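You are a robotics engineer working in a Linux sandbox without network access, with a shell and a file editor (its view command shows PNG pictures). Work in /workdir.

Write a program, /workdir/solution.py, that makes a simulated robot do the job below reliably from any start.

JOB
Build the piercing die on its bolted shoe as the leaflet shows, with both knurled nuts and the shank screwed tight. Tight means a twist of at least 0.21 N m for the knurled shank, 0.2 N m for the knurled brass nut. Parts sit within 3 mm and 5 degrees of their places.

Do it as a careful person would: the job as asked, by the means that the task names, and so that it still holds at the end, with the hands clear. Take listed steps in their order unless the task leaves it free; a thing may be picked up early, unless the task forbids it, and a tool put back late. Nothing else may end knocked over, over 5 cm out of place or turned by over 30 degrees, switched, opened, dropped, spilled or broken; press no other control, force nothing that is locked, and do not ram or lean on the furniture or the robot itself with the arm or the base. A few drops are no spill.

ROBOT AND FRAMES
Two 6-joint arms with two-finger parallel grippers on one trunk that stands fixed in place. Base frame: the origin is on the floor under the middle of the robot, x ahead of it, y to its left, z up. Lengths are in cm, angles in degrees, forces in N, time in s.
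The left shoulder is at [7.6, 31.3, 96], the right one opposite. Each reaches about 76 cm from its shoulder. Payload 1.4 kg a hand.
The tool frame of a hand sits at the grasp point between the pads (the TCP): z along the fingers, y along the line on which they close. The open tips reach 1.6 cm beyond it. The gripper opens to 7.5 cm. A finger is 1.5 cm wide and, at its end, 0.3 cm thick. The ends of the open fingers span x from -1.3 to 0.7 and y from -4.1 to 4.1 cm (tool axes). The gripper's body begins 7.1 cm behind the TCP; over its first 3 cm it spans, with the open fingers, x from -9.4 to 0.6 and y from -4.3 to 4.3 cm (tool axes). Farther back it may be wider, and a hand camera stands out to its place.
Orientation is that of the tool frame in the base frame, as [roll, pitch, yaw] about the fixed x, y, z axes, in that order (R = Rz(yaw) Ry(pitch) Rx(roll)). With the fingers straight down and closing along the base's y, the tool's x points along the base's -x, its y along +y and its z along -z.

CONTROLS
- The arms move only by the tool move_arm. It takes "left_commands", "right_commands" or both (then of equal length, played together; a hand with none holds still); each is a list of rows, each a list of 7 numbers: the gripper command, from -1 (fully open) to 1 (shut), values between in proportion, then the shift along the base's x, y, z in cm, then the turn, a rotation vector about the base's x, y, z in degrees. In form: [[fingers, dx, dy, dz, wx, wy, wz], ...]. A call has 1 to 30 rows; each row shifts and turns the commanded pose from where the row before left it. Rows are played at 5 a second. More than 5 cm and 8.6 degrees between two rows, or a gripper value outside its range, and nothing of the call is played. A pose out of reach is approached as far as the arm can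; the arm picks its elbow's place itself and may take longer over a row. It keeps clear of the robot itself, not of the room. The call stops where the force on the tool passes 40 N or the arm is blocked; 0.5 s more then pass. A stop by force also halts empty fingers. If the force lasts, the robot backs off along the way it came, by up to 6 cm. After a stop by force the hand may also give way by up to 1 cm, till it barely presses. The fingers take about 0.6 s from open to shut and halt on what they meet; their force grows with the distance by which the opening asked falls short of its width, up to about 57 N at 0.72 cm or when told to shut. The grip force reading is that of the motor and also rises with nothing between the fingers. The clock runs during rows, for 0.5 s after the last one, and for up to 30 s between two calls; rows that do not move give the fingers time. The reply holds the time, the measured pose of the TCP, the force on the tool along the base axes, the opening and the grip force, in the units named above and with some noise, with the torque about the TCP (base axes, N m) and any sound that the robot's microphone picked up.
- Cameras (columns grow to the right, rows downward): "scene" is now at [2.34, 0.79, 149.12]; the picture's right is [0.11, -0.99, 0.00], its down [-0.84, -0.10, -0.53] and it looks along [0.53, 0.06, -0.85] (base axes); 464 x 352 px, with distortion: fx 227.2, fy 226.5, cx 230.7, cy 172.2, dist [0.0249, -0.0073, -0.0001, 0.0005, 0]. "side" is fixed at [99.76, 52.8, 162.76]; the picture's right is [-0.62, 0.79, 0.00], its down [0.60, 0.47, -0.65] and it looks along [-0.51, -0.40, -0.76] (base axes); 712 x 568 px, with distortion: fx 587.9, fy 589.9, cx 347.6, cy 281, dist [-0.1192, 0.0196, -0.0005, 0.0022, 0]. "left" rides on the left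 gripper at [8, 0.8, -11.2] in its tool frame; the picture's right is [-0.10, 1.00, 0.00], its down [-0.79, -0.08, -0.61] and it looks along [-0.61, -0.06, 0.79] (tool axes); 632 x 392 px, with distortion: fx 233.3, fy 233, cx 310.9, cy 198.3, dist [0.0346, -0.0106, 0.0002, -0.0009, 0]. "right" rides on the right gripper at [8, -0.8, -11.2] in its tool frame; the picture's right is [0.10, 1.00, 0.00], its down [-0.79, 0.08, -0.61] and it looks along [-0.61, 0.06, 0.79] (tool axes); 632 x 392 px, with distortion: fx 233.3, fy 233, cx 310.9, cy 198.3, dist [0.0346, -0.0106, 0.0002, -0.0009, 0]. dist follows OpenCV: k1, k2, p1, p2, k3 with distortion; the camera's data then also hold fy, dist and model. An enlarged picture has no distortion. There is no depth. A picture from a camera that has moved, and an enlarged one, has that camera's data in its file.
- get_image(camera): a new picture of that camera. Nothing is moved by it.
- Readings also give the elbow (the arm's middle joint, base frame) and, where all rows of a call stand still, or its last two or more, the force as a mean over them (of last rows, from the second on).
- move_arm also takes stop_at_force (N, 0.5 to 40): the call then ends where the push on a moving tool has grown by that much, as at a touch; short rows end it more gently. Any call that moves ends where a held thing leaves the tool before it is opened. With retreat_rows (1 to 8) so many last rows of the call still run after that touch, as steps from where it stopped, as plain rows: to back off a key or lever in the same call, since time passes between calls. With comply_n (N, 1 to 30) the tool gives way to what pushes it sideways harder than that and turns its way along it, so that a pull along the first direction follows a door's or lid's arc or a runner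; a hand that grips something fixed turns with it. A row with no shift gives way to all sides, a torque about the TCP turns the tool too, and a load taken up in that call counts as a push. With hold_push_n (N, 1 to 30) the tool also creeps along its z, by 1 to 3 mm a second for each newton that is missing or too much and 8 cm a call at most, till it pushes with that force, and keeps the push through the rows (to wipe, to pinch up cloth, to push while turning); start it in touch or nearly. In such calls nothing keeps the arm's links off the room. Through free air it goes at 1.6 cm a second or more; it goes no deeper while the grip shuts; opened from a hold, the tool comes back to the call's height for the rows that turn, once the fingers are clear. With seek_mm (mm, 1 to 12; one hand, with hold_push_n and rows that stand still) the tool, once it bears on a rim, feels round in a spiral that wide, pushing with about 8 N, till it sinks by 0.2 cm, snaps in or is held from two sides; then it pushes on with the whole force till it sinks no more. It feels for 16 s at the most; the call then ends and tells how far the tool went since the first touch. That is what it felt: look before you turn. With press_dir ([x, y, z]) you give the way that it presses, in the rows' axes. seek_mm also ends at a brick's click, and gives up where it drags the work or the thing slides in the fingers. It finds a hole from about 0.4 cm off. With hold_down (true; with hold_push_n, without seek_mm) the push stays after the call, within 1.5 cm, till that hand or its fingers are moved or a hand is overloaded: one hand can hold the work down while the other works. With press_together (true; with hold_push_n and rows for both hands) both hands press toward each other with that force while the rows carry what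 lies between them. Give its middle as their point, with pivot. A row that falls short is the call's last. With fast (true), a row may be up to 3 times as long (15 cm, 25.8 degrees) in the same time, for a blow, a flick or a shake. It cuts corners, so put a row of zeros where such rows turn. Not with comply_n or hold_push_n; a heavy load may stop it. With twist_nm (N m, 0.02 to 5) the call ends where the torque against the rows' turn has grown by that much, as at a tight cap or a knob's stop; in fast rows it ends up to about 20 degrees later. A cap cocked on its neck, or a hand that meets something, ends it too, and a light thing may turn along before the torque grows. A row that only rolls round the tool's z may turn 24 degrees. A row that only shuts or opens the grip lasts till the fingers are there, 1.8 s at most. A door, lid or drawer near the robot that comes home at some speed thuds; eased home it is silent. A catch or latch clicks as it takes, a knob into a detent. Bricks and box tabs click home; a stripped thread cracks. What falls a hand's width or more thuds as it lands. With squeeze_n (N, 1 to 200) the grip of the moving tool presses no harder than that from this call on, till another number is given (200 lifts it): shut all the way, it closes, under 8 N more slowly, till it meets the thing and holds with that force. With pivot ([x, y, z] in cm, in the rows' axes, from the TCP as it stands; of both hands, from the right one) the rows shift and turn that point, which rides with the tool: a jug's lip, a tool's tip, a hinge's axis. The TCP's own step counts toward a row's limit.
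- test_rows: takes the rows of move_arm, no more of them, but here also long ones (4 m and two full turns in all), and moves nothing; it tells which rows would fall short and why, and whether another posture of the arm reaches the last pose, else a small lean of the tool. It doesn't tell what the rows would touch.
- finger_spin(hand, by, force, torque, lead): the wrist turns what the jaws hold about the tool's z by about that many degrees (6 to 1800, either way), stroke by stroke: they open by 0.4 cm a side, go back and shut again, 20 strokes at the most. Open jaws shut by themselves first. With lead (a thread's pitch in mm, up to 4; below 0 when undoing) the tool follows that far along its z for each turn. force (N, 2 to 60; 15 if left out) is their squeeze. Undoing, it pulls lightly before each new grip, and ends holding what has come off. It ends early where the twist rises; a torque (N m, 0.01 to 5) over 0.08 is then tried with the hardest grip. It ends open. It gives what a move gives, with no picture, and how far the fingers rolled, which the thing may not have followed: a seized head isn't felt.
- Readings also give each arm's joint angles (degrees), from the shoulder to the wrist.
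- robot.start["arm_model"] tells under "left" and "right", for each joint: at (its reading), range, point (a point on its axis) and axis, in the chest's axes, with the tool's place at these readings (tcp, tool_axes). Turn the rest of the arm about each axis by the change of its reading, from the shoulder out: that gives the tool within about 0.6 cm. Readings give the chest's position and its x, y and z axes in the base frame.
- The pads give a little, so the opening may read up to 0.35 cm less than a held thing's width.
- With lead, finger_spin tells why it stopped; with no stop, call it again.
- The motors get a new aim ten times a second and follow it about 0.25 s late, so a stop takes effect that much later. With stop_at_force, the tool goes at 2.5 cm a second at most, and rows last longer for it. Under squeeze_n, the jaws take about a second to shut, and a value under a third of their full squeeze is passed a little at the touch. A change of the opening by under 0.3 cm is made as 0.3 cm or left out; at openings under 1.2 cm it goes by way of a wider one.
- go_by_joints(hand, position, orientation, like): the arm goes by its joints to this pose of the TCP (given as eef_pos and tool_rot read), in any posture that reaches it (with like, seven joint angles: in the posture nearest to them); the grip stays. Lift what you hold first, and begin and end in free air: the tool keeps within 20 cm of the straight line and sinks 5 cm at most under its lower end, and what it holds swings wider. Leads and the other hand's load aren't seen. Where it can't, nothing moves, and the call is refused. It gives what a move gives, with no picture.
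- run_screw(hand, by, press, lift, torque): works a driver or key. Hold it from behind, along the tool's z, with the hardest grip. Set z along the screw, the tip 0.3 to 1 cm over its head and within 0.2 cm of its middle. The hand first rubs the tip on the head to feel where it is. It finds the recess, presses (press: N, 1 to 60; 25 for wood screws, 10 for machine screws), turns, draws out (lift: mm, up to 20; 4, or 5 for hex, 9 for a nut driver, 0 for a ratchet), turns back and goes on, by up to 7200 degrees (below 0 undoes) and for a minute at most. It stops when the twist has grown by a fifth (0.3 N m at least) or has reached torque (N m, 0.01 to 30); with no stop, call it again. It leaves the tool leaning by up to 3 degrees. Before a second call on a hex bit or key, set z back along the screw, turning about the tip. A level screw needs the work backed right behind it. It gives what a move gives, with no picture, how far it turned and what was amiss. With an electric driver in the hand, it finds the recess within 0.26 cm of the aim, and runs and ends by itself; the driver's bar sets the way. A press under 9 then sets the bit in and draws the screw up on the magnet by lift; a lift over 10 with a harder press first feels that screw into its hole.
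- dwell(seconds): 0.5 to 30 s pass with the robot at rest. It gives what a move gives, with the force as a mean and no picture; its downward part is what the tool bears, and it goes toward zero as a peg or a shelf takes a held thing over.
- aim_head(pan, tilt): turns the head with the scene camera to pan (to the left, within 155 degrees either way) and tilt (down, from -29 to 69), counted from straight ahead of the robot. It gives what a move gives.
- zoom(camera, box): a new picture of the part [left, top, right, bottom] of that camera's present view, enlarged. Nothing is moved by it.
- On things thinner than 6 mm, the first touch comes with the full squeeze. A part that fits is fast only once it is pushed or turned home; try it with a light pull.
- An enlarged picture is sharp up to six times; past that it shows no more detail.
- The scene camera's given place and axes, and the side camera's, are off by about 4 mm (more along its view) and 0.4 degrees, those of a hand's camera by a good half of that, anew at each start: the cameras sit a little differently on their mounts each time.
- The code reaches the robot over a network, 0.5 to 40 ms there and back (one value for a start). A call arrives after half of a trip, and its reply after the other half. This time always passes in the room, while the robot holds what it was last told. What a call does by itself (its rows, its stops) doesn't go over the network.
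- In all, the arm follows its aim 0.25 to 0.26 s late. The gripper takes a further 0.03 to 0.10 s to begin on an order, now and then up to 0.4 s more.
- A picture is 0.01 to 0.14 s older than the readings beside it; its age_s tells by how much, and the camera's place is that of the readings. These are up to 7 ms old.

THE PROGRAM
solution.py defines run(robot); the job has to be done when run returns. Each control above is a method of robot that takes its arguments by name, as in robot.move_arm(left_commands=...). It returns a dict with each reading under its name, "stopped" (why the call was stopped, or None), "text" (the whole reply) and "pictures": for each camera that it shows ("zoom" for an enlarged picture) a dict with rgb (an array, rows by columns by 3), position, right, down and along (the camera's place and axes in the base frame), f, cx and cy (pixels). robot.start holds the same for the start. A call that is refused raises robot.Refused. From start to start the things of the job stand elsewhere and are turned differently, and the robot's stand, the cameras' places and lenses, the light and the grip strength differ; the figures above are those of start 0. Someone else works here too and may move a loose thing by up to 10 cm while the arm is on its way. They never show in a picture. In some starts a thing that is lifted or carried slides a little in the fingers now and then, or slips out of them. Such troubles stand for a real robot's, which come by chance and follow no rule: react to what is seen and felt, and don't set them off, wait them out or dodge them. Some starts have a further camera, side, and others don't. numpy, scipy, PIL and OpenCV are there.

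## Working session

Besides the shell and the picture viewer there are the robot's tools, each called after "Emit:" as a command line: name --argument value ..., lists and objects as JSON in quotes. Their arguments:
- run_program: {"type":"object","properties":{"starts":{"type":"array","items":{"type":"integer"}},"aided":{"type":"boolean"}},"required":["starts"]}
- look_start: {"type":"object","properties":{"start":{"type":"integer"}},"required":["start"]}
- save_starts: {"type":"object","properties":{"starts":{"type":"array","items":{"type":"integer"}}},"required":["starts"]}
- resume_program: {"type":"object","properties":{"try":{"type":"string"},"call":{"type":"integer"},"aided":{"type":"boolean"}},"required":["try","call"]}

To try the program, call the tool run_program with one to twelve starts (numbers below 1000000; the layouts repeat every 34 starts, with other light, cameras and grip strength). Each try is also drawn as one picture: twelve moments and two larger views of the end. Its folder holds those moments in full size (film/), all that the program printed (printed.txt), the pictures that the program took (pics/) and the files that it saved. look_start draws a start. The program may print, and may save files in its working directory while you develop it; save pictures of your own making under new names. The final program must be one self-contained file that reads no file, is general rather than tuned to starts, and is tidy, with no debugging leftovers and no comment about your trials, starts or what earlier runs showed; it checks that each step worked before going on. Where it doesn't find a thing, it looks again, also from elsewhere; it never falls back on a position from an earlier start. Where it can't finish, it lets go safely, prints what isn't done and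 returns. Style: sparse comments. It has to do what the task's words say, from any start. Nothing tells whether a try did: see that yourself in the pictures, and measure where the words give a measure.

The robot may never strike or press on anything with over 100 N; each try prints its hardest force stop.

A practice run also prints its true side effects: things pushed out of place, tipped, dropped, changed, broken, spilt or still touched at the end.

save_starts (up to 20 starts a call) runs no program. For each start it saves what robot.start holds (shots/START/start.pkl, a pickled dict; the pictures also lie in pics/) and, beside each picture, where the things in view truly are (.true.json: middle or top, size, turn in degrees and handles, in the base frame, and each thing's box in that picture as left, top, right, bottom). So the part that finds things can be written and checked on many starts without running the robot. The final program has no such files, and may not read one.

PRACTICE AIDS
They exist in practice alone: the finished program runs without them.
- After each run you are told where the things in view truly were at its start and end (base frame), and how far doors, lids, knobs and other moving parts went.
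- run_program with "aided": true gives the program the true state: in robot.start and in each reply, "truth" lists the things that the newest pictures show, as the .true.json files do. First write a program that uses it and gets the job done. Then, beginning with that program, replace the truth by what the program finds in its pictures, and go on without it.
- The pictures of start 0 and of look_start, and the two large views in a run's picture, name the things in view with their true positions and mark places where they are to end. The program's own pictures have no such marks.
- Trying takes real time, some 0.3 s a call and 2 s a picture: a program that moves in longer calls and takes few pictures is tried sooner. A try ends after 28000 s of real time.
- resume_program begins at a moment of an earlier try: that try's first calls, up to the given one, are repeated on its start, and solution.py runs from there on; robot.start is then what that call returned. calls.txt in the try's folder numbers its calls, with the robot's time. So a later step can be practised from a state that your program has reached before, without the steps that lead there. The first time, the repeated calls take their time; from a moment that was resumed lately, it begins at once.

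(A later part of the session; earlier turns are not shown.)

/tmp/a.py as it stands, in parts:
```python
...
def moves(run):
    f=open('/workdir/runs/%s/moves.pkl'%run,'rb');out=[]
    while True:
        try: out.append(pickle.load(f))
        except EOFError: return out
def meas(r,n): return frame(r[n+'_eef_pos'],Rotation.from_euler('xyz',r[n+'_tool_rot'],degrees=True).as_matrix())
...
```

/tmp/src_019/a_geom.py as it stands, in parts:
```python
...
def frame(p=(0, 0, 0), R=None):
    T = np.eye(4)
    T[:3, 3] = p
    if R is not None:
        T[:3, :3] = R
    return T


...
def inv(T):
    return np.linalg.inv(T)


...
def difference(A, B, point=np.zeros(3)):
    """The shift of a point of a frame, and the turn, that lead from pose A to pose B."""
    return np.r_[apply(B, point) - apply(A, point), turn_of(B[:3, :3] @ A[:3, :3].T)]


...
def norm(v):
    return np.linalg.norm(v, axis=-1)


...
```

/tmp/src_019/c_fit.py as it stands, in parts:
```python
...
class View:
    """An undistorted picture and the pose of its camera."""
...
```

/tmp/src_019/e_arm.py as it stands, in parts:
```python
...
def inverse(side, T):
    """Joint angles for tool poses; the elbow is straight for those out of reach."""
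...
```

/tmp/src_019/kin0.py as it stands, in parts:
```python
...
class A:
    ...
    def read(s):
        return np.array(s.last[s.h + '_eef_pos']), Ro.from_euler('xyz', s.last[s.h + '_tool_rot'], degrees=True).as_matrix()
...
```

```bash
cd /workdir && cat > /tmp/z.py <<'E'
exec(open('/tmp/a.py').read().split("if __name__")[0])
import json,glob
np.set_printoptions(precision=2,suppress=True,linewidth=250)
def zs(run):
    calls=[l.split() for l in open('runs/%s/calls.txt'%run) if l[0].isdigit()]
    M=moves(run); pics=sorted(glob.glob('runs/%s/pics/*.json'%run)); pics=[p for p in pics if '/000_' not in p]
    st=pickle.load(open('/workdir/shots/%s/start.pkl'%run.split('start')[1],'rb'))
    mount={n:inv(meas(st,n))@View(st['pictures'][n]).pose for n in('left','right')}
    zooms=[p for p in pics if 'zoom' in p]; k=0; m=0; last=st; out=[]
    for c in calls:
        if c[3]=='zoom':
            if k>=len(zooms): break
            j=json.load(open(zooms[k]));k+=1
            if j['position'][2]>140: continue
            u,_,v=np.linalg.svd(np.c_[j['right'],j['down'],j['along']]);T=frame(j['position'],u@v)
            n=min(mount,key=lambda n:norm(meas(last,n)[:3,3]-T[:3,3]));side=1 if n=='left' else -1
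            out.append((int(c[0]),float(c[1])-last['t'],n,difference(meas(last,n),T@inv(mount[n])),inverse(side,T@inv(mount[n]))-inverse(side,meas(last,n)),inverse(side,meas(last,n)),j['age_s'],lastkw))
        elif c[3] in('move_arm','aim_head'):
            last=M[m][2];lastkw=M[m][1];m+=1
            while m<len(M) and M[m][0] not in('move_arm','aim_head'): m+=1
    return out
if __name__=='__main__':
  for run in sys.argv[1:]:
    o=zs(run); d=np.array([norm(x[3][:3]) for x in o]); print(run,len(o),np.percentile(d,[50,75,90,95,99,100]))
    for x in o:
        if norm(x[3][:3])>.12: print(' ',x[0],'dt %.2f'%x[1],x[2][0],x[3],'dq',x[4],'q',x[5].round(),x[6],len(x[7].get(x[2]+'_commands',[])))
E
python3 /tmp/z.py 019_start19 018_start13 017_start16
```

```text
019_start19 248 [0.15 0.2  0.27 0.31 0.34 0.35]
  2 dt 0.00 l [ 0.12 -0.04  0.01  0.05 -0.07 -0.01] dq [-0.23 -0.11  0.08 -0.03 -0.06  0.21] q [ 82.  -0. 100.  80.   0.   0.] 0.032 12
  4 dt 0.00 r [ 0.19 -0.01 -0.    0.08  0.04  0.02] dq [ 0.42  0.15 -0.12  0.06 -0.03 -0.4 ] q [-82.  -1. 100.  80.   0.   0.] 0.047 16
  26 dt 0.00 r [-0.08 -0.24  0.   -0.06 -0.13  0.  ] dq [-0.17 -0.66  1.18 -0.58 -0.1   0.18] q [25. 51. 57. 68.  9. 64.] 0.04 24
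  28 dt 0.00 r [-0.1  -0.08  0.03 -0.06 -0.03  0.01] dq [ 0.01 -0.62  1.13 -0.51 -0.07  0.  ] q [34. 63. 38. 79.  0.  0.] 0.047 9
  40 dt 0.00 l [ 0.01  0.15 -0.05  0.1   0.02  0.04] dq [ 0.13 -0.13  0.36 -0.13  0.06 -0.1 ] q [-32.  58.  46.  64. -14. -54.] 0.05 13
  42 dt 0.00 l [ 0.01  0.12 -0.05  0.03 -0.02  0.02] dq [ 0.11 -0.16  0.41 -0.23  0.01 -0.1 ] q [-32.  57.  50.  60. -15. -54.] 0.028 3
  50 dt 0.10 l [ 0.02  0.13 -0.04  0.05  0.04 -0.04] dq [ 0.13 -0.08  0.24 -0.06 -0.02 -0.17] q [-32.  58.  51.  59. -14. -54.] 0.035 4
  52 dt 0.00 l [ 0.02  0.12 -0.04  0.11 -0.    0.04] dq [ 0.09 -0.07  0.2  -0.06  0.08 -0.08] q [-32.  57.  51.  59. -14. -54.] 0.047 3
  56 dt 0.00 l [ 0.02  0.11 -0.05  0.06 -0.01 -0.01] dq [ 0.09 -0.1   0.3  -0.15  0.03 -0.12] q [-32.  56.  52.  59. -15. -54.] 0.041 1
  62 dt 0.10 l [ 0.01  0.13 -0.07  0.05 -0.02  0.04] dq [ 0.11 -0.12  0.4  -0.25  0.04 -0.09] q [-32.  58.  56.  53. -14. -54.] 0.027 4
  65 dt 0.00 r [-0.09 -0.11 -0.03 -0.   -0.04  0.05] dq [ 0.03 -0.24  0.49 -0.28 -0.02  0.03] q [ 54.  35. 102.  22.  -7. -14.] 0.024 25
  67 dt 0.00 r [-0.11 -0.12 -0.01 -0.1  -0.05  0.01] dq [ 0.07 -0.24  0.44 -0.15 -0.11 -0.02] q [ 54.  36. 103.  18.  -8. -13.] 0.038 1
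  74 dt 0.00 r [-0.11 -0.23 -0.04 -0.02 -0.08  0.02] dq [-0.13 -0.72  1.43 -0.75 -0.01  0.17] q [33. 55. 58. 48. 10. 40.] 0.032 12
  75 dt 0.00 r [-0.11 -0.23 -0.04 -0.02 -0.08  0.02] dq [-0.13 -0.72  1.43 -0.75 -0.01  0.17] q [33. 55. 58. 48. 10. 40.] 0.052 12
  77 dt 0.00 r [-0.11 -0.18 -0.03 -0.09 -0.02  0.04] dq [-0.08 -0.49  0.96 -0.42 -0.04  0.14] q [33. 55. 61. 44. 11. 41.] 0.043 3
  78 dt 0.10 r [-0.11 -0.18 -0.04 -0.1  -0.02  0.04] dq [-0.08 -0.47  0.96 -0.42 -0.04  0.14] q [33. 55. 61. 44. 11. 41.] 0.03 3
  84 dt 0.10 r [-0.08 -0.27 -0.03 -0.02 -0.11 -0.03] dq [-0.18 -0.7   1.38 -0.73 -0.03  0.17] q [33. 54. 60. 47. 11. 44.] 0.041 4
  97 dt 0.00 l [-0.01  0.14 -0.08  0.01 -0.03  0.  ] dq [ 0.13 -0.15  0.46 -0.25 -0.02 -0.15] q [-28.  53.  65.  46. -30. -61.] 0.023 24
  98 dt 0.00 l [-0.01  0.14 -0.07  0.01 -0.03  0.  ] dq [ 0.13 -0.16  0.45 -0.24 -0.02 -0.15] q [-28.  53.  65.  46. -30. -61.] 0.043 24
  100 dt 0.00 l [-0.    0.14 -0.06  0.05 -0.03  0.01] dq [ 0.13 -0.13  0.36 -0.16  0.02 -0.15] q [-27.  53.  67.  43. -30. -61.] 0.018 1
  101 dt 0.00 l [-0.    0.15 -0.06  0.05 -0.03  0.01] dq [ 0.14 -0.13  0.37 -0.16  0.02 -0.16] q [-27.  53.  67.  43. -30. -61.] 0.048 1
  105 dt 0.00 l [ 0.04  0.12 -0.06  0.09 -0.04  0.  ] dq [ 0.11  0.01  0.1  -0.03  0.06 -0.15] q [-27.  53.  66.  46. -30. -61.] 0.04 4
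  107 dt 0.00 l [ 0.1  -0.06 -0.05 -0.02  0.02  0.03] dq [-0.01  0.37 -0.58  0.25 -0.02  0.05] q [-21.  55.  61.  59.  22.  84.] 0.018 30
  139 dt 0.10 l [ 0.15 -0.04  0.12 -0.09 -0.16  0.08] dq [ 0.05  0.17 -0.57  0.22  0.03  0.02] q [-36.  58.  55.  49.  12.  35.] 0.039 4
  142 dt 0.10 r [-0.02 -0.31 -0.02 -0.09 -0.08  0.09] dq [-0.14 -0.78  1.61 -0.84 -0.13  0.22] q [ 56.  61.  57.  64. -10.  56.] 0.022 28
  144 dt 0.00 r [-0.03 -0.31 -0.   -0.03 -0.09 -0.  ] dq [-0.15 -0.86  1.71 -0.91 -0.1   0.15] q [ 55.  63.  57.  63. -10.  56.] 0.027 1
  149 dt 0.00 r [0.14 0.01 0.04 0.13 0.03 0.03] dq [-0.1   0.45 -0.9   0.44  0.14  0.12] q [ 24.  56.  52.  67.   8. -93.] 0.047 29
  150 dt 0.00 r [0.14 0.01 0.04 0.12 0.03 0.04] dq [-0.1   0.45 -0.9   0.45  0.14  0.12] q [ 24.  56.  52.  67.   8. -93.] 0.043 29
  152 dt 0.00 r [ 0.18 -0.03  0.04  0.1   0.06  0.06] dq [-0.15  0.54 -1.08  0.58  0.13  0.2 ] q [ 24.  56.  55.  64.   9. -93.] 0.043 3
  153 dt 0.10 r [ 0.18 -0.03  0.03  0.1   0.07  0.05] dq [-0.15  0.54 -1.06  0.56  0.13  0.19] q [ 24.  56.  55.  64.   9. -93.] 0.02 3
  160 dt 0.10 r [ 0.14 -0.    0.03  0.02  0.04  0.08] dq [-0.08  0.47 -0.95  0.53  0.05  0.16] q [ 24.  58.  56.  62.   8. -93.] 0.026 4
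  163 dt 0.00 l [ 0.18  0.03  0.01  0.05 -0.05 -0.05] dq [-0.07  0.56 -1.12  0.5   0.02  0.01] q [ 27.  65.  50.  61.  -7. 109.] 0.038 16
  165 dt 0.00 l [ 0.19  0.05 -0.   -0.   -0.01 -0.04] dq [-0.04  0.72 -1.43  0.69 -0.01 -0.  ] q [ 27.  67.  49.  59.  -7. 109.] 0.036 1
  174 dt 0.00 l [ 0.13 -0.05  0.02 -0.01  0.    0.01] dq [ 0.    0.44 -0.87  0.43 -0.01  0.01] q [-23.  57.  55.  65.  -8.  99.] 0.036 3
  175 dt 0.00 l [ 0.12 -0.05  0.02 -0.01 -0.    0.01] dq [-0.    0.41 -0.81  0.4  -0.    0.01] q [-23.  57.  55.  65.  -8.  99.] 0.046 3
  181 dt 0.10 l [ 0.14 -0.07  0.04 -0.06 -0.06 -0.03] dq [ 0.01  0.37 -0.78  0.34 -0.03 -0.04] q [-24.  57.  58.  61.  -8. 100.] 0.024 4
  183 dt 0.00 l [ 0.05  0.13 -0.05  0.01 -0.06 -0.01] dq [ 0.17  0.18 -0.17  0.    0.02 -0.19] q [  13.   38.   98.   50.  -22. -104.] 0.04 27
  191 dt 0.00 l [-0.    0.15 -0.06  0.1  -0.02  0.03] dq [ 0.11 -0.23  0.56 -0.26  0.07 -0.1 ] q [-33.  57.  50.  58. -18. -52.] 0.028 15
  193 dt 0.00 l [ 0.02  0.13 -0.04  0.05 -0.04  0.05] dq [ 0.11 -0.15  0.38 -0.21  0.05 -0.08] q [-32.  57.  52.  55. -19. -52.] 0.031 1
  202 dt 0.00 l [ 0.    0.13 -0.06  0.05 -0.05  0.05] dq [ 0.1  -0.21  0.53 -0.31  0.05 -0.07] q [-32.  57.  54.  53. -19. -52.] 0.043 4
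  214 dt 0.00 r [0.21 0.01 0.02 0.08 0.   0.08] dq [-0.12  0.58 -1.09  0.49  0.09  0.2 ] q [  26.   52.   58.   66.    3. -107.] 0.044 17
  215 dt 0.00 r [0.21 0.01 0.01 0.07 0.01 0.08] dq [-0.12  0.59 -1.08  0.49  0.09  0.2 ] q [  26.   52.   58.   66.    3. -107.] 0.041 17
  217 dt 0.00 r [ 0.2  -0.03  0.03  0.09  0.02  0.  ] dq [-0.16  0.46 -0.88  0.41  0.11  0.16] q [  27.   52.   61.   62.    2. -107.] 0.024 3
  218 dt 0.00 r [ 0.2  -0.03  0.03  0.09  0.02  0.  ] dq [-0.16  0.46 -0.88  0.41  0.11  0.16] q [  27.   52.   61.   62.    2. -107.] 0.044 3
  224 dt 0.10 r [ 0.19  0.    0.01  0.07 -0.01  0.08] dq [-0.13  0.5  -0.94  0.4   0.08  0.21] q [  27.   53.   58.   64.    2. -109.] 0.047 4
  227 dt 0.00 r [ 0.06 -0.32 -0.03  0.01 -0.12 -0.03] dq [-0.33 -0.88  1.79 -0.95 -0.07  0.31] q [ 33.  64.  36.  82.  12. 115.] 0.032 4
  231 dt 0.00 r [ 0.07 -0.34 -0.05  0.03 -0.14 -0.  ] dq [-0.35 -0.81  1.68 -0.93 -0.07  0.36] q [ 32.  65.  40.  78.  12. 115.] 0.052 1
  236 dt 0.00 r [ 0.04 -0.33 -0.01  0.04 -0.06  0.07] dq [-0.35 -0.83  1.64 -0.8  -0.02  0.43] q [ 32.  65.  38.  80.  13. 115.] 0.029 1
  239 dt 0.10 r [ 0.05 -0.32 -0.02  0.05 -0.14 -0.01] dq [-0.33 -0.9   1.8  -0.97 -0.05  0.32] q [ 32.  65.  38.  79.  12. 115.] 0.025 13
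  244 dt 0.00 r [ 0.09 -0.3  -0.03  0.07 -0.15  0.02] dq [-0.34 -0.77  1.57 -0.88 -0.02  0.37] q [ 32.  65.  37.  80.  13. 115.] 0.039 1
  247 dt 0.00 r [ 0.09 -0.33 -0.03  0.07 -0.19  0.02] dq [-0.35 -0.84  1.72 -0.99 -0.05  0.38] q [ 32.  65.  39.  78.  12. 115.] 0.05 13
  250 dt 0.00 r [ 0.09 -0.33 -0.02  0.01 -0.09  0.04] dq [-0.35 -0.57  1.16 -0.57 -0.06  0.41] q [ 32.  64.  40.  78.  12. 115.] 0.021 13
  253 dt 0.00 r [ 0.07 -0.32 -0.    0.   -0.06  0.  ] dq [-0.33 -0.64  1.24 -0.59 -0.04  0.34] q [ 32.  65.  39.  79.  12. 115.] 0.046 13
  256 dt 0.00 r [ 0.04 -0.33 -0.04  0.02 -0.06  0.05] dq [-0.34 -0.69  1.44 -0.72 -0.03  0.39] q [ 32.  64.  41.  77.  13. 115.] 0.031 13
  259 dt 0.00 r [ 0.07 -0.31 -0.04  0.04 -0.14 -0.04] dq [-0.33 -0.73  1.51 -0.86 -0.05  0.3 ] q [ 32.  64.  40.  78.  12. 115.] 0.022 13
  262 dt 0.00 r [ 0.07 -0.31 -0.04  0.01 -0.12  0.03] dq [-0.33 -0.65  1.36 -0.74 -0.07  0.36] q [ 32.  64.  41.  78.  13. 115.] 0.037 13
  265 dt 0.00 r [ 0.08 -0.33 -0.02  0.02 -0.11  0.06] dq [-0.35 -0.59  1.19 -0.6  -0.06  0.42] q [ 32.  64.  42.  77.  13. 115.] 0.024 13
  273 dt 0.00 r [ 0.18 -0.05 -0.01  0.11  0.09  0.01] dq [-0.2   0.76 -1.47  0.66  0.13  0.23] q [  33.   65.   35.   83.  -16. -112.] 0.028 4
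  282 dt 0.00 r [-0.11 -0.11 -0.04 -0.05  0.02  0.01] dq [-0.01 -0.43  0.87 -0.39 -0.02  0.03] q [40. 55. 54. 44. -3. -0.] 0.026 14
  283 dt 0.00 r [-0.13 -0.09 -0.03 -0.06  0.02  0.02] dq [ 0.03 -0.44  0.89 -0.4  -0.03  0.01] q [40. 55. 54. 44. -3. -0.] 0.046 14
  285 dt 0.00 r [-0.09 -0.11 -0.06 -0.08 -0.04  0.  ] dq [-0.01 -0.38  0.85 -0.45 -0.07  0.05] q [39. 54. 57. 41. -3. -0.] 0.05 1
  286 dt 0.00 r [-0.08 -0.11 -0.06 -0.09 -0.04  0.  ] dq [-0.01 -0.38  0.85 -0.45 -0.08  0.05] q [39. 54. 57. 41. -3. -0.] 0.037 1
  292 dt 0.00 r [-0.1  -0.1  -0.06 -0.04 -0.04  0.05] dq [ 0.   -0.48  1.01 -0.54 -0.03  0.07] q [40. 54. 54. 45. -3. -1.] 0.023 4
  295 dt 0.00 l [ 0.12 -0.06 -0.02 -0.04 -0.03  0.02] dq [ 0.02  0.72 -1.37  0.59 -0.02 -0.01] q [-32.  67.  33.  85.  16. 113.] 0.022 24
  299 dt 0.00 l [ 0.11 -0.07 -0.04 -0.06 -0.04 -0.04] dq [ 0.01  0.55 -0.99  0.36 -0.02 -0.05] q [-32.  67.  36.  82.  17. 113.] 0.046 1
  304 dt 0.00 l [ 0.12 -0.04 -0.   -0.03 -0.07  0.04] dq [ 0.03  0.53 -1.04  0.44  0.01  0.01] q [-32.  67.  36.  81.  17. 112.] 0.04 1
  308 dt 0.00 l [ 0.13 -0.06 -0.    0.01 -0.04 -0.05] dq [ 0.01  0.75 -1.47  0.67  0.03 -0.06] q [-32.  66.  37.  80.  16. 113.] 0.036 1
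  311 dt 0.00 l [ 0.11 -0.04 -0.02  0.02 -0.05  0.03] dq [ 0.01  0.58 -1.1   0.49  0.05  0.02] q [-32.  66.  37.  80.  16. 113.] 0.032 13
  321 dt 0.00 l [ 0.13 -0.02 -0.05  0.   -0.02  0.03] dq [ 0.05  0.62 -1.1   0.47  0.01 -0.02] q [-32.  66.  38.  80.  16. 113.] 0.044 1
  325 dt 0.00 l [ 0.1  -0.05 -0.12  0.04  0.02  0.05] dq [ 0.01  0.7  -1.08  0.44  0.02  0.04] q [-32.  65.  39.  79.  16. 112.] 0.048 1
  332 dt 0.00 l [ 0.15 -0.04 -0.03  0.05 -0.    0.05] dq [ 0.04  0.88 -1.65  0.8   0.04  0.01] q [-32.  66.  39.  79.  16. 112.] 0.038 13
  336 dt 0.00 l [ 0.11 -0.08 -0.03  0.08  0.01 -0.02] dq [-0.04  0.82 -1.53  0.76  0.06  0.02] q [-32.  65.  39.  79.  17. 113.] 0.041 1
  344 dt 0.00 l [ 0.16 -0.06 -0.   -0.06 -0.09  0.  ] dq [ 0.04  0.62 -1.21  0.46 -0.   -0.04] q [-32.  66.  38.  79.  16. 113.] 0.041 12
  350 dt 0.00 l [ 0.12 -0.06 -0.04  0.01 -0.07 -0.03] dq [ 0.    0.51 -0.91  0.33  0.05 -0.03] q [-32.  64.  42.  76.  17. 112.] 0.043 1
  358 dt 0.00 l [ 0.11 -0.08 -0.07  0.02 -0.08 -0.06] dq [-0.09  0.22 -0.22 -0.08  0.04  0.03] q [-3. 44. 71. 46. 33. 61.] 0.049 1
  366 dt 0.00 l [-0.03  0.08 -0.11  0.09  0.09 -0.08] dq [ 0.05 -0.05  0.29 -0.11 -0.07 -0.1 ] q [-41.  50.  60.  33.  -3.  -2.] 0.02 22
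  389 dt 0.00 l [ 0.07  0.13 -0.01  0.02 -0.05  0.03] dq [ 0.15  0.2  -0.34  0.08  0.01 -0.12] q [   3.   53.   50.   74.    7. -108.] 0.038 16
  391 dt 0.00 l [ 0.07  0.15 -0.01  0.08 -0.04 -0.01] dq [ 0.15  0.2  -0.32  0.06  0.07 -0.17] q [   3.   53.   53.   70.    8. -108.] 0.029 1
  399 dt 0.00 l [ 0.09  0.13 -0.    0.08 -0.05  0.02] dq [ 0.16  0.01  0.01 -0.03  0.09 -0.14] q [-35.  49.  57.  71.   8. -94.] 0.046 11
  400 dt 0.00 l [ 0.09  0.14  0.    0.09 -0.05  0.03] dq [ 0.17 -0.    0.03 -0.04  0.09 -0.15] q [-35.  49.  57.  71.   8. -94.] 0.033 11
  402 dt 0.00 l [ 0.11  0.17  0.01  0.05 -0.08 -0.03] dq [ 0.21 -0.09  0.15 -0.15  0.07 -0.25] q [-34.  48.  61.  67.   9. -95.] 0.029 3
  403 dt 0.00 l [ 0.11  0.17  0.01  0.05 -0.08 -0.03] dq [ 0.21 -0.08  0.15 -0.14  0.07 -0.25] q [-34.  48.  61.  67.   9. -95.] 0.039 3
  410 dt 0.10 l [ 0.11  0.12  0.05  0.07 -0.08  0.02] dq [ 0.16  0.03 -0.13  0.05  0.09 -0.14] q [-34.  49.  59.  69.   9. -95.] 0.042 4
  420 dt 0.00 r [ 0.18 -0.04  0.03  0.08 -0.    0.06] dq [-0.14  0.62 -1.15  0.54  0.09  0.2 ] q [ 19.  50.  47.  79.   8. -88.] 0.024 16
  421 dt 0.00 r [ 0.17 -0.04  0.03  0.08  0.01  0.07] dq [-0.14  0.63 -1.17  0.56  0.09  0.2 ] q [ 19.  50.  47.  79.   8. -88.] 0.044 16
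  423 dt 0.10 r [ 0.18  0.01  0.02  0.09 -0.01  0.02] dq [-0.09  0.59 -1.09  0.47  0.08  0.1 ] q [ 19.  50.  51.  76.   9. -87.] 0.02 3
  424 dt 0.10 r [ 0.18  0.01  0.01  0.09 -0.01  0.01] dq [-0.09  0.59 -1.06  0.45  0.08  0.1 ] q [ 19.  50.  51.  76.   9. -87.] 0.03 3
  429 dt 0.10 r [ 0.16  0.02  0.03  0.07 -0.04  0.06] dq [-0.06  0.41 -0.82  0.37  0.06  0.12] q [ 19.  53.  61.  64.  10. -87.] 0.027 4
  442 dt 0.00 r [-0.1  -0.21 -0.06 -0.02 -0.09  0.05] dq [-0.09 -0.91  1.8  -0.9   0.02  0.16] q [39. 53. 46. 48. 16. 31.] 0.049 16
  443 dt 0.00 r [-0.1  -0.21 -0.06 -0.02 -0.09  0.05] dq [-0.09 -0.91  1.8  -0.9   0.02  0.16] q [39. 53. 46. 48. 16. 31.] 0.026 16
  445 dt 0.00 r [-0.11 -0.18 -0.06 -0.05 -0.1  -0.  ] dq [-0.05 -0.88  1.75 -0.89 -0.06  0.1 ] q [39. 53. 46. 46. 17. 31.] 0.041 1
  446 dt 0.10 r [-0.12 -0.17 -0.06 -0.05 -0.11  0.01] dq [-0.03 -0.89  1.77 -0.9  -0.06  0.1 ] q [39. 53. 46. 46. 17. 31.] 0.028 1
  450 dt 0.00 r [-0.08 -0.16 -0.01 -0.05 -0.1   0.  ] dq [-0.06 -0.56  1.07 -0.52 -0.05  0.11] q [39. 56. 56. 35. 16. 31.] 0.051 4
  452 dt 0.00 r [-0.12 -0.09  0.01 -0.08 -0.02  0.03] dq [ 0.03 -0.34  0.57 -0.2  -0.07 -0.  ] q [39. 44. 75. 62. -1.  1.] 0.046 12
  454 dt 0.00 r [-0.12 -0.08 -0.01 -0.05 -0.06  0.06] dq [ 0.05 -0.31  0.59 -0.3  -0.07  0.  ] q [39. 48. 81. 52. -2.  0.] 0.024 4
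  459 dt 0.00 r [ 0.16  0.01  0.03  0.1  -0.01  0.08] dq [-0.09  0.53 -1.01  0.45  0.1   0.16] q [ 21.  50.  52.  75.   4. -90.] 0.023 21
  460 dt 0.00 r [0.16 0.01 0.02 0.09 0.02 0.07] dq [-0.09  0.54 -1.    0.46  0.1   0.15] q [ 21.  50.  52.  75.   4. -90.] 0.02 21
  462 dt 0.00 r [ 0.17 -0.02  0.02  0.05  0.    0.01] dq [-0.11  0.48 -0.91  0.42  0.06  0.12] q [ 21.  49.  56.  70.   4. -89.] 0.036 3
  463 dt 0.10 r [ 0.17 -0.02  0.01  0.05  0.01  0.02] dq [-0.11  0.49 -0.9   0.41  0.06  0.12] q [ 21.  49.  56.  70.   4. -89.] 0.033 3
  467 dt 0.10 r [0.17 0.02 0.05 0.04 0.02 0.08] dq [-0.07  0.52 -1.05  0.53  0.05  0.15] q [ 21.  51.  58.  68.   4. -90.] 0.047 4
  476 dt 0.00 r [-0.1  -0.1  -0.06 -0.   -0.05  0.02] dq [-0.   -0.47  1.01 -0.57 -0.02  0.04] q [44. 49. 57. 37. -6. -3.] 0.026 21
  477 dt 0.00 r [-0.09 -0.1  -0.06 -0.   -0.04  0.02] dq [-0.01 -0.45  0.97 -0.56 -0.01  0.04] q [44. 49. 57. 37. -6. -3.] 0.023 21
  488 dt 0.10 r [-0.08 -0.1  -0.06 -0.08 -0.02 -0.04] dq [ 0.01 -0.28  0.62 -0.29 -0.08  0.01] q [43. 50. 62. 30. -6. -3.] 0.034 4
  492 dt 0.10 r [ 0.07  0.   -0.1  -0.01  0.03  0.01] dq [ 0.02  0.36 -0.49  0.15 -0.02  0.01] q [-12.  68.  46.  12.  -5.   0.] 0.044 8
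  510 dt 0.00 r [-0.09 -0.   -0.09 -0.07  0.01 -0.04] dq [-0.01 -0.32  0.86 -0.53 -0.07  0.03] q [-20.  72.  43.  19.  27.  31.] 0.053 1
  518 dt 0.00 r [ 0.08  0.01 -0.12 -0.01  0.04  0.06] dq [-0.06  0.17 -0.03 -0.25  0.05  0.19] q [ 48.  50.  57.  56. -54. -68.] 0.037 21
  562 dt 0.00 l [-0.01  0.12 -0.07  0.1   0.03 -0.03] dq [ 0.09 -0.19  0.5  -0.18  0.02 -0.14] q [-33.  53.  43.  63. -21. -44.] 0.05 13
  565 dt 0.00 l [-0.    0.11 -0.09  0.06  0.04 -0.04] dq [ 0.1  -0.12  0.4  -0.17 -0.03 -0.14] q [-33.  51.  50.  58. -20. -45.] 0.034 1
  566 dt 0.00 l [-0.    0.11 -0.1   0.06  0.05 -0.03] dq [ 0.1  -0.11  0.4  -0.17 -0.03 -0.14] q [-33.  51.  50.  58. -20. -45.] 0.021 1
  585 dt 0.10 l [ 0.05  0.11 -0.09  0.1  -0.03  0.01] dq [ 0.1  -0.01  0.19 -0.1   0.06 -0.13] q [-32.  52.  50.  58. -23. -52.] 0.03 4
< truncated lines 112-325 >
...56.    8. -105.] 0.05 1
  123 dt 0.00 l [-0.17 -0.04 -0.03  0.09 -0.13 -0.02] dq [-0.23 -0.19  0.47 -0.26  0.19  0.19] q [ -51.   56.   61.   56.    8. -106.] 0.021 1
  124 dt 0.00 l [-0.16 -0.04 -0.03  0.1  -0.13 -0.02] dq [-0.22 -0.18  0.44 -0.24  0.19  0.18] q [ -51.   56.   61.   56.    8. -106.] 0.051 1
  126 dt 0.00 l [-0.17 -0.04 -0.01  0.01 -0.14  0.01] dq [-0.22 -0.28  0.6  -0.38  0.14  0.22] q [ -51.   56.   60.   56.    8. -106.] 0.035 1
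  127 dt 0.00 l [-0.17 -0.04 -0.03  0.02 -0.14  0.01] dq [-0.22 -0.27  0.61 -0.38  0.15  0.21] q [ -51.   56.   60.   56.    8. -106.] 0.022 1
  146 dt 0.00 r [ 0.16  0.02 -0.04 -0.05  0.   -0.06] dq [-0.07  0.45 -0.71  0.3  -0.04  0.01] q [31. 47. 68. 61.  3. 32.] 0.031 13
  147 dt 0.10 r [ 0.17  0.02 -0.05 -0.05  0.03 -0.06] dq [-0.08  0.49 -0.76  0.32 -0.03  0.02] q [31. 47. 68. 61.  3. 32.] 0.027 13
  149 dt 0.00 r [ 0.15  0.03  0.02 -0.05 -0.01  0.01] dq [-0.05  0.37 -0.7   0.35 -0.04  0.07] q [31. 46. 71. 56.  2. 33.] 0.048 3
  150 dt 0.10 r [ 0.15  0.03  0.02 -0.05 -0.01  0.01] dq [-0.05  0.37 -0.7   0.35 -0.04  0.07] q [31. 46. 71. 56.  2. 33.] 0.044 3
  155 dt 0.10 r [ 0.17  0.05  0.02 -0.04  0.01  0.01] dq [-0.04  0.43 -0.83  0.43 -0.03  0.06] q [31. 48. 73. 53.  2. 33.] 0.048 4
  187 dt 0.00 l [-0.1  -0.08  0.03  0.12 -0.05  0.07] dq [-0.19 -0.05  0.02  0.01  0.2   0.21] q [-41.  52.  57.  53. -17. -47.] 0.032 23
  189 dt 0.00 l [-0.1  -0.08 -0.04  0.11 -0.    0.06] dq [-0.17  0.    0.08 -0.07  0.16  0.19] q [-42.  53.  58.  49. -17. -47.] 0.027 3
  199 dt 0.10 l [-0.07 -0.09  0.06  0.17 -0.01  0.06] dq [-0.18  0.09 -0.34  0.3   0.2   0.19] q [-42.  52.  61.  47. -17. -47.] 0.036 4
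  202 dt 0.00 r [ 0.2   0.09  0.03 -0.04 -0.1  -0.01] dq [ 0.11  0.28 -0.56  0.19 -0.06 -0.12] q [ 12.  34. 105.  40.   1.  88.] 0.035 25
  204 dt 0.00 r [ 0.2   0.13  0.01 -0.11 -0.03  0.  ] dq [ 0.18  0.37 -0.66  0.28 -0.12 -0.18] q [ 11.  35. 108.  36.  -1.  89.] 0.03 1
  209 dt 0.00 r [ 0.16  0.06  0.04 -0.06 -0.08  0.04] dq [-0.01  0.43 -0.87  0.41 -0.1   0.05] q [33. 50. 63. 67. -0. 43.] 0.024 10
  210 dt 0.00 r [ 0.16  0.06  0.04 -0.07 -0.07  0.04] dq [-0.01  0.44 -0.88  0.42 -0.09  0.05] q [33. 50. 63. 67. -0. 43.] 0.021 10
  212 dt 0.00 r [ 0.17  0.04  0.01 -0.03 -0.08  0.03] dq [-0.05  0.4  -0.74  0.28 -0.06  0.08] q [32. 49. 65. 63. -0. 44.] 0.02 3
  213 dt 0.00 r [ 0.18  0.04  0.01 -0.04 -0.09  0.03] dq [-0.05  0.4  -0.73  0.28 -0.08  0.08] q [32. 49. 65. 63. -0. 44.] 0.027 3
  218 dt 0.10 r [ 0.21  0.05  0.04  0.   -0.19 -0.03] dq [-0.05  0.39 -0.8   0.25 -0.1   0.02] q [32. 51. 61. 67.  1. 44.] 0.043 4
  220 dt 0.00 r [ 0.12  0.25  0.03 -0.01 -0.07  0.02] dq [ 0.22  0.45 -0.86  0.3  -0.03 -0.21] q [ 28.  43.  75.  65.  14. 113.] 0.021 12
  222 dt 0.10 r [ 0.17  0.23  0.04  0.05 -0.08  0.01] dq [ 0.16  0.46 -0.93  0.33  0.01 -0.16] q [ 29.  45.  76.  62.  14. 112.] 0.034 3
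  226 dt 0.10 r [ 0.18  0.22  0.07  0.07 -0.17  0.04] dq [ 0.15  0.38 -0.83  0.24 -0.01 -0.12] q [ 29.  44.  77.  62.  15. 112.] 0.036 1
  229 dt 0.00 r [ 0.18  0.24  0.04 -0.05 -0.12  0.02] dq [ 0.19  0.5  -0.99  0.36 -0.09 -0.19] q [ 29.  45.  77.  62.  14. 112.] 0.043 13
  233 dt 0.00 r [ 0.14  0.22  0.02 -0.03 -0.14 -0.01] dq [ 0.2   0.39 -0.74  0.19 -0.09 -0.22] q [ 29.  44.  78.  61.  14. 112.] 0.046 1
  237 dt 0.00 r [ 0.18  0.23  0.02 -0.   -0.11 -0.04] dq [ 0.17  0.5  -0.94  0.29 -0.04 -0.22] q [ 29.  45.  76.  62.  14. 112.] 0.033 1
  240 dt 0.00 r [ 0.17  0.2   0.03  0.   -0.14 -0.04] dq [ 0.14  0.41 -0.82  0.24 -0.05 -0.2 ] q [ 29.  45.  76.  62.  14. 112.] 0.024 13
  243 dt 0.10 r [ 0.15  0.22  0.    0.03 -0.1  -0.01] dq [ 0.16  0.44 -0.8   0.21 -0.01 -0.17] q [ 29.  45.  77.  61.  14. 113.] 0.029 13
  246 dt 0.00 r [ 0.13  0.22  0.02  0.06 -0.12 -0.02] dq [ 0.17  0.35 -0.67  0.15  0.01 -0.19] q [ 29.  45.  77.  62.  14. 113.] 0.035 13
  249 dt 0.00 r [ 0.13  0.2   0.03  0.04 -0.09  0.  ] dq [ 0.15  0.36 -0.72  0.22 -0.   -0.15] q [ 29.  45.  77.  61.  15. 113.] 0.022 13
  252 dt 0.10 r [ 0.13  0.23  0.03  0.03 -0.09 -0.  ] dq [ 0.19  0.41 -0.81  0.26 -0.01 -0.2 ] q [ 29.  46.  76.  62.  14. 113.] 0.046 13
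  260 dt 0.10 r [-0.15  0.15  0.02  0.08 -0.02  0.02] dq [ 0.24 -0.19  0.27 -0.09  0.08 -0.22] q [  30.   44.   74.   67.  -14. -110.] 0.048 4
  286 dt 0.00 l [-0.03  0.12  0.02 -0.03 -0.01  0.  ] dq [ 0.08 -0.39  0.68 -0.34 -0.01 -0.08] q [-40.  56.  54.  70.  11. 113.] 0.021 1
  295 dt 0.00 l [-0.05  0.11  0.02 -0.06  0.08 -0.  ] dq [ 0.1  -0.36  0.62 -0.26 -0.1  -0.1 ] q [-40.  56.  55.  70.  11. 113.] 0.035 13
  304 dt 0.00 l [-0.03  0.12  0.03 -0.08  0.02  0.02] dq [ 0.11 -0.37  0.64 -0.32 -0.07 -0.1 ] q [-40.  56.  55.  69.  11. 113.] 0.049 13
  310 dt 0.00 l [-0.03  0.13  0.01 -0.04  0.06  0.02] dq [ 0.12 -0.32  0.58 -0.26 -0.07 -0.09] q [-40.  56.  55.  69.  11. 113.] 0.03 13
  323 dt 0.00 l [-0.05  0.11  0.   -0.04  0.14 -0.01] dq [ 0.11 -0.25  0.46 -0.16 -0.12 -0.12] q [-40.  57.  55.  69.  12. 113.] 0.041 13
  330 dt 0.00 l [-0.07  0.09  0.07 -0.11  0.06  0.03] dq [ 0.14 -0.21  0.16  0.03 -0.12 -0.12] q [-11.  39.  77.  62.  28.  95.] 0.02 1
  338 dt 0.10 l [ 0.03 -0.13  0.19 -0.11 -0.13 -0.05] dq [-0.07  0.17 -0.68  0.34  0.04  0.  ] q [-49.  52.  53.  38.  -2.   0.] 0.039 28
  416 dt 0.00 r [ 0.13  0.    0.04 -0.06 -0.03  0.02] dq [-0.01  0.5  -1.04  0.52 -0.07  0.03] q [12. 61. 46. 72.  1. 40.] 0.027 20
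  418 dt 0.00 r [ 0.13  0.01  0.03 -0.13 -0.04  0.03] dq [ 0.03  0.43 -0.87  0.43 -0.14  0.01] q [11. 61. 51. 67. -1. 41.] 0.031 3
  426 dt 0.10 r [ 0.18  0.06  0.05 -0.01 -0.02 -0.03] dq [-0.03  0.54 -1.03  0.48 -0.02 -0.  ] q [28. 42. 62. 75. -0. 48.] 0.046 10
  427 dt 0.10 r [ 0.18  0.06  0.06 -0.01 -0.02 -0.03] dq [-0.03  0.54 -1.05  0.5  -0.02 -0.  ] q [28. 42. 62. 75. -0. 48.] 0.043 10
  429 dt 0.00 r [ 0.16  0.03  0.05 -0.02 -0.02 -0.02] dq [-0.05  0.43 -0.84  0.4  -0.03  0.03] q [28. 41. 65. 72. -2. 48.] 0.04 1
  430 dt 0.00 r [ 0.16  0.03  0.05 -0.02 -0.01 -0.02] dq [-0.05  0.43 -0.85  0.41 -0.02  0.03] q [28. 41. 65. 72. -2. 48.] 0.027 1
  434 dt 0.10 r [ 0.19  0.1   0.05 -0.09 -0.13  0.03] dq [ 0.06  0.42 -0.84  0.35 -0.15 -0.03] q [28. 44. 75. 60. -1. 48.] 0.029 4
  443 dt 0.10 r [ 0.15  0.03  0.03 -0.06 -0.03 -0.03] dq [-0.06  0.44 -0.81  0.4  -0.05  0.06] q [40. 42. 61. 52.  8. 22.] 0.032 15
  444 dt 0.10 r [ 0.15  0.04  0.02 -0.06 -0.02 -0.02] dq [-0.06  0.44 -0.8   0.39 -0.04  0.06] q [40. 42. 61. 52.  8. 22.] 0.029 15
  446 dt 0.00 r [ 0.14  0.04  0.06 -0.05 -0.09 -0.04] dq [-0.04  0.35 -0.73  0.35 -0.08  0.04] q [40. 42. 63. 49.  9. 22.] 0.045 1
  447 dt 0.00 r [ 0.14  0.04  0.06 -0.05 -0.09 -0.05] dq [-0.03  0.33 -0.69  0.33 -0.09  0.03] q [40. 42. 63. 49.  9. 22.] 0.042 1
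  451 dt 0.10 r [ 0.15  0.04  0.   -0.02 -0.01 -0.01] dq [-0.07  0.35 -0.62  0.29  0.01  0.06] q [40. 45. 74. 36.  8. 22.] 0.034 4
  453 dt 0.00 r [-0.12  0.18  0.02  0.08  0.06 -0.01] dq [ 0.26 -0.16  0.22 -0.02  0.08 -0.28] q [  7.  29. 110.  40.   0. -99.] 0.045 29
  455 dt 0.00 r [-0.13  0.16  0.02  0.08 -0.02  0.  ] dq [ 0.24 -0.23  0.35 -0.15  0.08 -0.24] q [  6.  31. 112.  36.  -0. -98.] 0.039 1
  460 dt 0.00 r [ 0.16  0.06  0.03 -0.09  0.02  0.05] dq [ 0.01  0.55 -1.01  0.52 -0.07  0.05] q [27. 44. 62. 73.  0. 37.] 0.028 27
  461 dt 0.00 r [ 0.15  0.07  0.02 -0.1   0.03  0.06] dq [ 0.02  0.54 -0.97  0.5  -0.08  0.04] q [27. 44. 62. 73.  0. 37.] 0.025 27
  463 dt 0.10 r [ 0.15  0.04  0.05 -0.05 -0.06 -0.01] dq [-0.02  0.37 -0.75  0.36 -0.07  0.01] q [27. 43. 66. 69.  0. 38.] 0.05 1
  464 dt 0.10 r [ 0.14  0.03  0.05 -0.06 -0.05 -0.01] dq [-0.01  0.35 -0.72  0.35 -0.07  0.01] q [27. 43. 66. 69.  0. 38.] 0.037 1
  470 dt 0.00 r [ 0.16  0.03  0.04 -0.01 -0.03 -0.03] dq [-0.05  0.39 -0.77  0.36 -0.02  0.02] q [27. 44. 68. 66.  1. 38.] 0.03 4
  472 dt 0.00 r [-0.11  0.2   0.03  0.11 -0.    0.06] dq [ 0.22 -0.2   0.34 -0.2   0.09 -0.17] q [  13.   54.   62.   59.   10. -105.] 0.031 26
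  474 dt 0.00 r [-0.14  0.16  0.03  0.12 -0.02 -0.02] dq [ 0.19 -0.35  0.65 -0.38  0.1  -0.22] q [  12.   58.   64.   53.   10. -105.] 0.022 3
  481 dt 0.00 r [-0.12  0.09  0.03  0.12  0.07  0.03] dq [ 0.12 -0.18  0.3  -0.14  0.13 -0.1 ] q [  34.   52.   50.   74.   11. -101.] 0.025 11
  482 dt 0.10 r [-0.12  0.08  0.03  0.11  0.07  0.03] dq [ 0.11 -0.2   0.33 -0.15  0.13 -0.09] q [  34.   52.   50.   74.   11. -101.] 0.022 11
  484 dt 0.10 r [-0.14  0.09  0.02  0.08  0.09  0.02] dq [ 0.14 -0.21  0.37 -0.15  0.1  -0.13] q [  32.   51.   53.   70.   11. -101.] 0.044 3
  485 dt 0.10 r [-0.14  0.09  0.02  0.07  0.09  0.03] dq [ 0.14 -0.21  0.36 -0.15  0.1  -0.13] q [  32.   51.   53.   70.   11. -101.] 0.041 3
  492 dt 0.00 r [-0.12  0.11  0.    0.09  0.02  0.03] dq [ 0.16 -0.16  0.32 -0.22  0.07 -0.14] q [  33.   53.   55.   67.   11. -101.] 0.028 4
  494 dt 0.10 r [-0.1   0.07  0.03  0.03  0.01 -0.04] dq [-0.01 -0.27  0.39 -0.1   0.02 -0.03] q [-34.  40.  89.  50.   1. -16.] 0.048 20
  496 dt 0.00 r [-0.1   0.07  0.01  0.02  0.1  -0.01] dq [ 0.02 -0.16  0.28 -0.03 -0.04 -0.03] q [-36.  41.  91.  46.   0. -14.] 0.046 1
  502 dt 0.10 r [ 0.12  0.23  0.   -0.05 -0.11 -0.  ] dq [ 0.17  0.62 -1.04  0.36 -0.11 -0.17] q [ 39.  43.  63.  71.  -0. 100.] 0.023 1
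  504 dt 0.00 r [ 0.17  0.25  0.05  0.04 -0.16  0.05] dq [ 0.14  0.6  -1.13  0.38 -0.08 -0.09] q [ 39.  43.  66.  67.  -2. 100.] 0.039 3
  512 dt 0.00 r [ 0.16  0.23  0.01 -0.04 -0.09 -0.02] dq [ 0.13  0.69 -1.22  0.49 -0.09 -0.15] q [ 39.  45.  66.  68.  -1. 101.] 0.048 3
  516 dt 0.10 r [ 0.16  0.28  0.02  0.04 -0.12 -0.05] dq [ 0.16  0.73 -1.3   0.45 -0.04 -0.21] q [ 39.  43.  63.  75.  -0. 101.] 0.051 4
  520 dt 0.00 l [-0.07  0.1   0.04 -0.06  0.    0.06] dq [ 0.11 -0.27  0.38 -0.16 -0.06 -0.06] q [-17.  45.  75.  62.  27. 102.] 0.039 18
  530 dt 0.00 l [-0.07 -0.06  0.08  0.06 -0.06  0.06] dq [-0.14 -0.09 -0.04  0.06  0.17  0.15] q [-40.  43.  62.  48. -23. -40.] 0.019 1
  531 dt 0.00 l [-0.08 -0.06  0.13  0.03 -0.11  0.06] dq [-0.15 -0.16 -0.    0.05  0.18  0.15] q [-40.  43.  62.  48. -23. -40.] 0.039 1
  600 dt 0.00 r [ 0.18  0.06  0.02 -0.03 -0.08 -0.01] dq [-0.03  0.5  -0.93  0.38 -0.07  0.03] q [34. 48. 59. 72.  1. 56.] 0.035 18
  613 dt 0.00 l [-0.1  -0.06  0.05  0.09 -0.04  0.01] dq [-0.17 -0.13  0.08  0.01  0.17  0.12] q [-36.  35.  76.  40. -27. -43.] 0.042 18
  614 dt 0.00 l [-0.1  -0.06  0.05  0.09 -0.04  0.01] dq [-0.17 -0.12  0.07  0.02  0.17  0.12] q [-36.  35.  76.  40. -27. -43.] 0.029 18
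  623 dt 0.00 l [-0.08 -0.09  0.03  0.17 -0.03  0.02] dq [-0.2   0.01 -0.15  0.16  0.25  0.13] q [-36.  35.  77.  38. -28. -44.] 0.025 1
  624 dt 0.10 l [-0.08 -0.09  0.03  0.17 -0.03  0.02] dq [-0.2   0.01 -0.15  0.16  0.24  0.13] q [-36.  35.  77.  38. -28. -44.] 0.045 1
  665 dt 0.00 r [ 0.16  0.09  0.06 -0.07 -0.1   0.04] dq [ 0.01  0.63 -1.27  0.61 -0.12  0.03] q [37. 53. 50. 76.  1. 56.] 0.049 25
  674 dt 0.00 r [ 0.18  0.21  0.    0.05 -0.16  0.03] dq [ 0.08  0.63 -1.08  0.29 -0.06 -0.05] q [39. 44. 61. 73. -0. 97.] 0.05 24
  675 dt 0.10 r [ 0.19  0.21  0.01  0.05 -0.16  0.03] dq [ 0.08  0.62 -1.09  0.3  -0.06 -0.05] q [39. 44. 61. 73. -0. 97.] 0.046 24
  677 dt 0.00 r [ 0.18  0.21  0.02 -0.04 -0.11  0.03] dq [ 0.1   0.71 -1.26  0.49 -0.1  -0.06] q [39. 43. 64. 70. -1. 97.] 0.039 1
  678 dt 0.00 r [ 0.18  0.21  0.01 -0.06 -0.1   0.02] dq [ 0.1   0.73 -1.25  0.49 -0.11 -0.07] q [39. 43. 64. 70. -1. 97.] 0.046 1
  685 dt 0.00 r [ 0.17  0.23  0.01  0.05 -0.16  0.02] dq [ 0.11  0.58 -1.01  0.28 -0.07 -0.09] q [39. 44. 65. 69. -1. 97.] 0.048 4
  696 dt 0.00 r [ 0.1   0.26  0.08  0.03 -0.15  0.09] dq [ 0.11  0.44 -0.87  0.33 -0.1  -0.02] q [ 53.  39.  82.  56. -46.  95.] 0.05 1
  697 dt 0.00 r [ 0.1   0.26  0.08  0.03 -0.15  0.1 ] dq [ 0.11  0.44 -0.86  0.32 -0.1  -0.02] q [ 53.  39.  82.  56. -46.  95.] 0.037 1
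  699 dt 0.00 r [ 0.15  0.25  0.06  0.01 -0.12  0.06] dq [ 0.06  0.53 -0.97  0.36 -0.09 -0.  ] q [ 52.  39.  83.  54. -41.  96.] 0.031 1
  700 dt 0.10 r [ 0.16  0.25  0.11  0.06 -0.16  0.06] dq [ 0.05  0.46 -0.98  0.35 -0.09  0.02] q [ 52.  39.  83.  54. -41.  96.] 0.018 1
  704 dt 0.10 r [ 0.14  0.26  0.05  0.04 -0.14  0.1 ] dq [ 0.08  0.48 -0.87  0.25 -0.09  0.04] q [ 52.  39.  83.  54. -41.  97.] 0.039 1
  705 dt 0.10 r [ 0.14  0.26  0.05  0.04 -0.14  0.1 ] dq [ 0.08  0.48 -0.87  0.24 -0.08  0.04] q [ 52.  39.  83.  54. -41.  97.] 0.026 1
  707 dt 0.00 r [ 0.12  0.3   0.04  0.   -0.14  0.04] dq [ 0.14  0.62 -1.07  0.44 -0.11 -0.11] q [ 52.  39.  83.  54. -41.  96.] 0.05 1
  708 dt 0.10 r [ 0.13  0.3   0.04  0.   -0.13  0.04] dq [ 0.13  0.63 -1.09  0.45 -0.11 -0.1 ] q [ 52.  39.  83.  54. -41.  96.] 0.023 1
  710 dt 0.10 r [ 0.1   0.25  0.05 -0.03 -0.15  0.05] dq [ 0.13  0.49 -0.88  0.38 -0.13 -0.09] q [ 52.  40.  83.  53. -41.  96.] 0.036 5
  711 dt 0.10 r [ 0.12  0.23  0.06 -0.   -0.16  0.03] dq [ 0.09  0.48 -0.88  0.36 -0.13 -0.08] q [ 52.  40.  83.  53. -41.  96.] 0.033 5
  713 dt 0.00 r [ 0.13  0.29  0.03  0.1  -0.23  0.14] dq [ 0.12  0.47 -0.77  0.06 -0.12  0.04] q [ 52.  38.  80.  59. -41.  96.] 0.036 4
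  715 dt 0.00 r [ 0.13  0.25  0.02  0.08 -0.11 -0.05] dq [ 0.17  0.66 -1.21  0.35  0.01 -0.22] q [ 33.  46.  49.  86.  14. 113.] 0.042 11
  717 dt 0.00 r [ 0.12  0.24  0.03  0.03 -0.12  0.01] dq [ 0.18  0.54 -1.01  0.31 -0.03 -0.18] q [ 33.  47.  59.  77.  14. 113.] 0.03 5
  720 dt 0.00 r [ 0.13  0.25  0.03  0.03 -0.1   0.02] dq [ 0.18  0.61 -1.15  0.4  -0.02 -0.17] q [ 33.  47.  60.  76.  14. 112.] 0.051 13
  723 dt 0.00 r [ 0.16  0.27  0.03  0.03 -0.18 -0.04] dq [ 0.19  0.6  -1.14  0.31 -0.05 -0.24] q [ 33.  47.  59.  77.  14. 113.] 0.042 13
  727 dt 0.00 r [ 0.15  0.21  0.    0.02 -0.13  0.01] dq [ 0.14  0.56 -1.01  0.29 -0.04 -0.14] q [ 33.  47.  60.  77.  14. 112.] 0.039 1
  731 dt 0.10 r [ 0.13  0.21  0.02  0.03 -0.12 -0.05] dq [ 0.15  0.49 -0.92  0.26 -0.03 -0.22] q [ 33.  47.  61.  76.  15. 113.] 0.037 1
  734 dt 0.00 r [ 0.16  0.28  0.02  0.05 -0.21  0.03] dq [ 0.21  0.57 -1.05  0.23 -0.07 -0.19] q [ 33.  47.  61.  76.  14. 113.] 0.019 13
  739 dt 0.10 r [ 0.17  0.25  0.02  0.03 -0.18 -0.02] dq [ 0.18  0.59 -1.08  0.28 -0.06 -0.21] q [ 33.  47.  61.  76.  14. 113.] 0.036 1
  743 dt 0.00 r [ 0.15  0.22  0.03 -0.03 -0.12 -0.06] dq [ 0.16  0.57 -1.06  0.35 -0.08 -0.23] q [ 33.  47.  61.  75.  14. 113.] 0.023 1
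  747 dt 0.00 r [ 0.15  0.23  0.02 -0.01 -0.06  0.05] dq [ 0.15  0.66 -1.2   0.47 -0.04 -0.11] q [ 33.  46.  62.  75.  14. 112.] 0.037 1
  752 dt 0.10 r [ 0.12  0.23  0.04 -0.03 -0.13  0.05] dq [ 0.19  0.54 -1.03  0.37 -0.09 -0.14] q [ 33.  47.  62.  75.  14. 112.] 0.02 1
  759 dt 0.10 r [-0.16  0.05  0.05  0.04  0.1   0.04] dq [ 0.13 -0.25  0.33  0.01  0.09 -0.09] q [ 34.  44.  55.  78. -16. -84.] 0.042 4
  766 dt 0.00 r [-0.1   0.06 -0.02  0.03 -0.    0.01] dq [ 0.12 -0.16  0.37 -0.23 -0.01 -0.11] q [ 34.  53.  60.  50.   2. -81.] 0.037 3
  768 dt 0.00 r [-0.1   0.08 -0.01  0.09  0.08  0.  ] dq [ 0.11 -0.08  0.21 -0.11  0.09 -0.14] q [ 35.  53.  62.  49.   2. -81.] 0.044 3
  770 dt 0.00 r [-0.11  0.07 -0.01  0.07  0.04  0.07] dq [ 0.1  -0.12  0.26 -0.14  0.07 -0.05] q [ 35.  52.  63.  47.   2. -81.] 0.051 3
```

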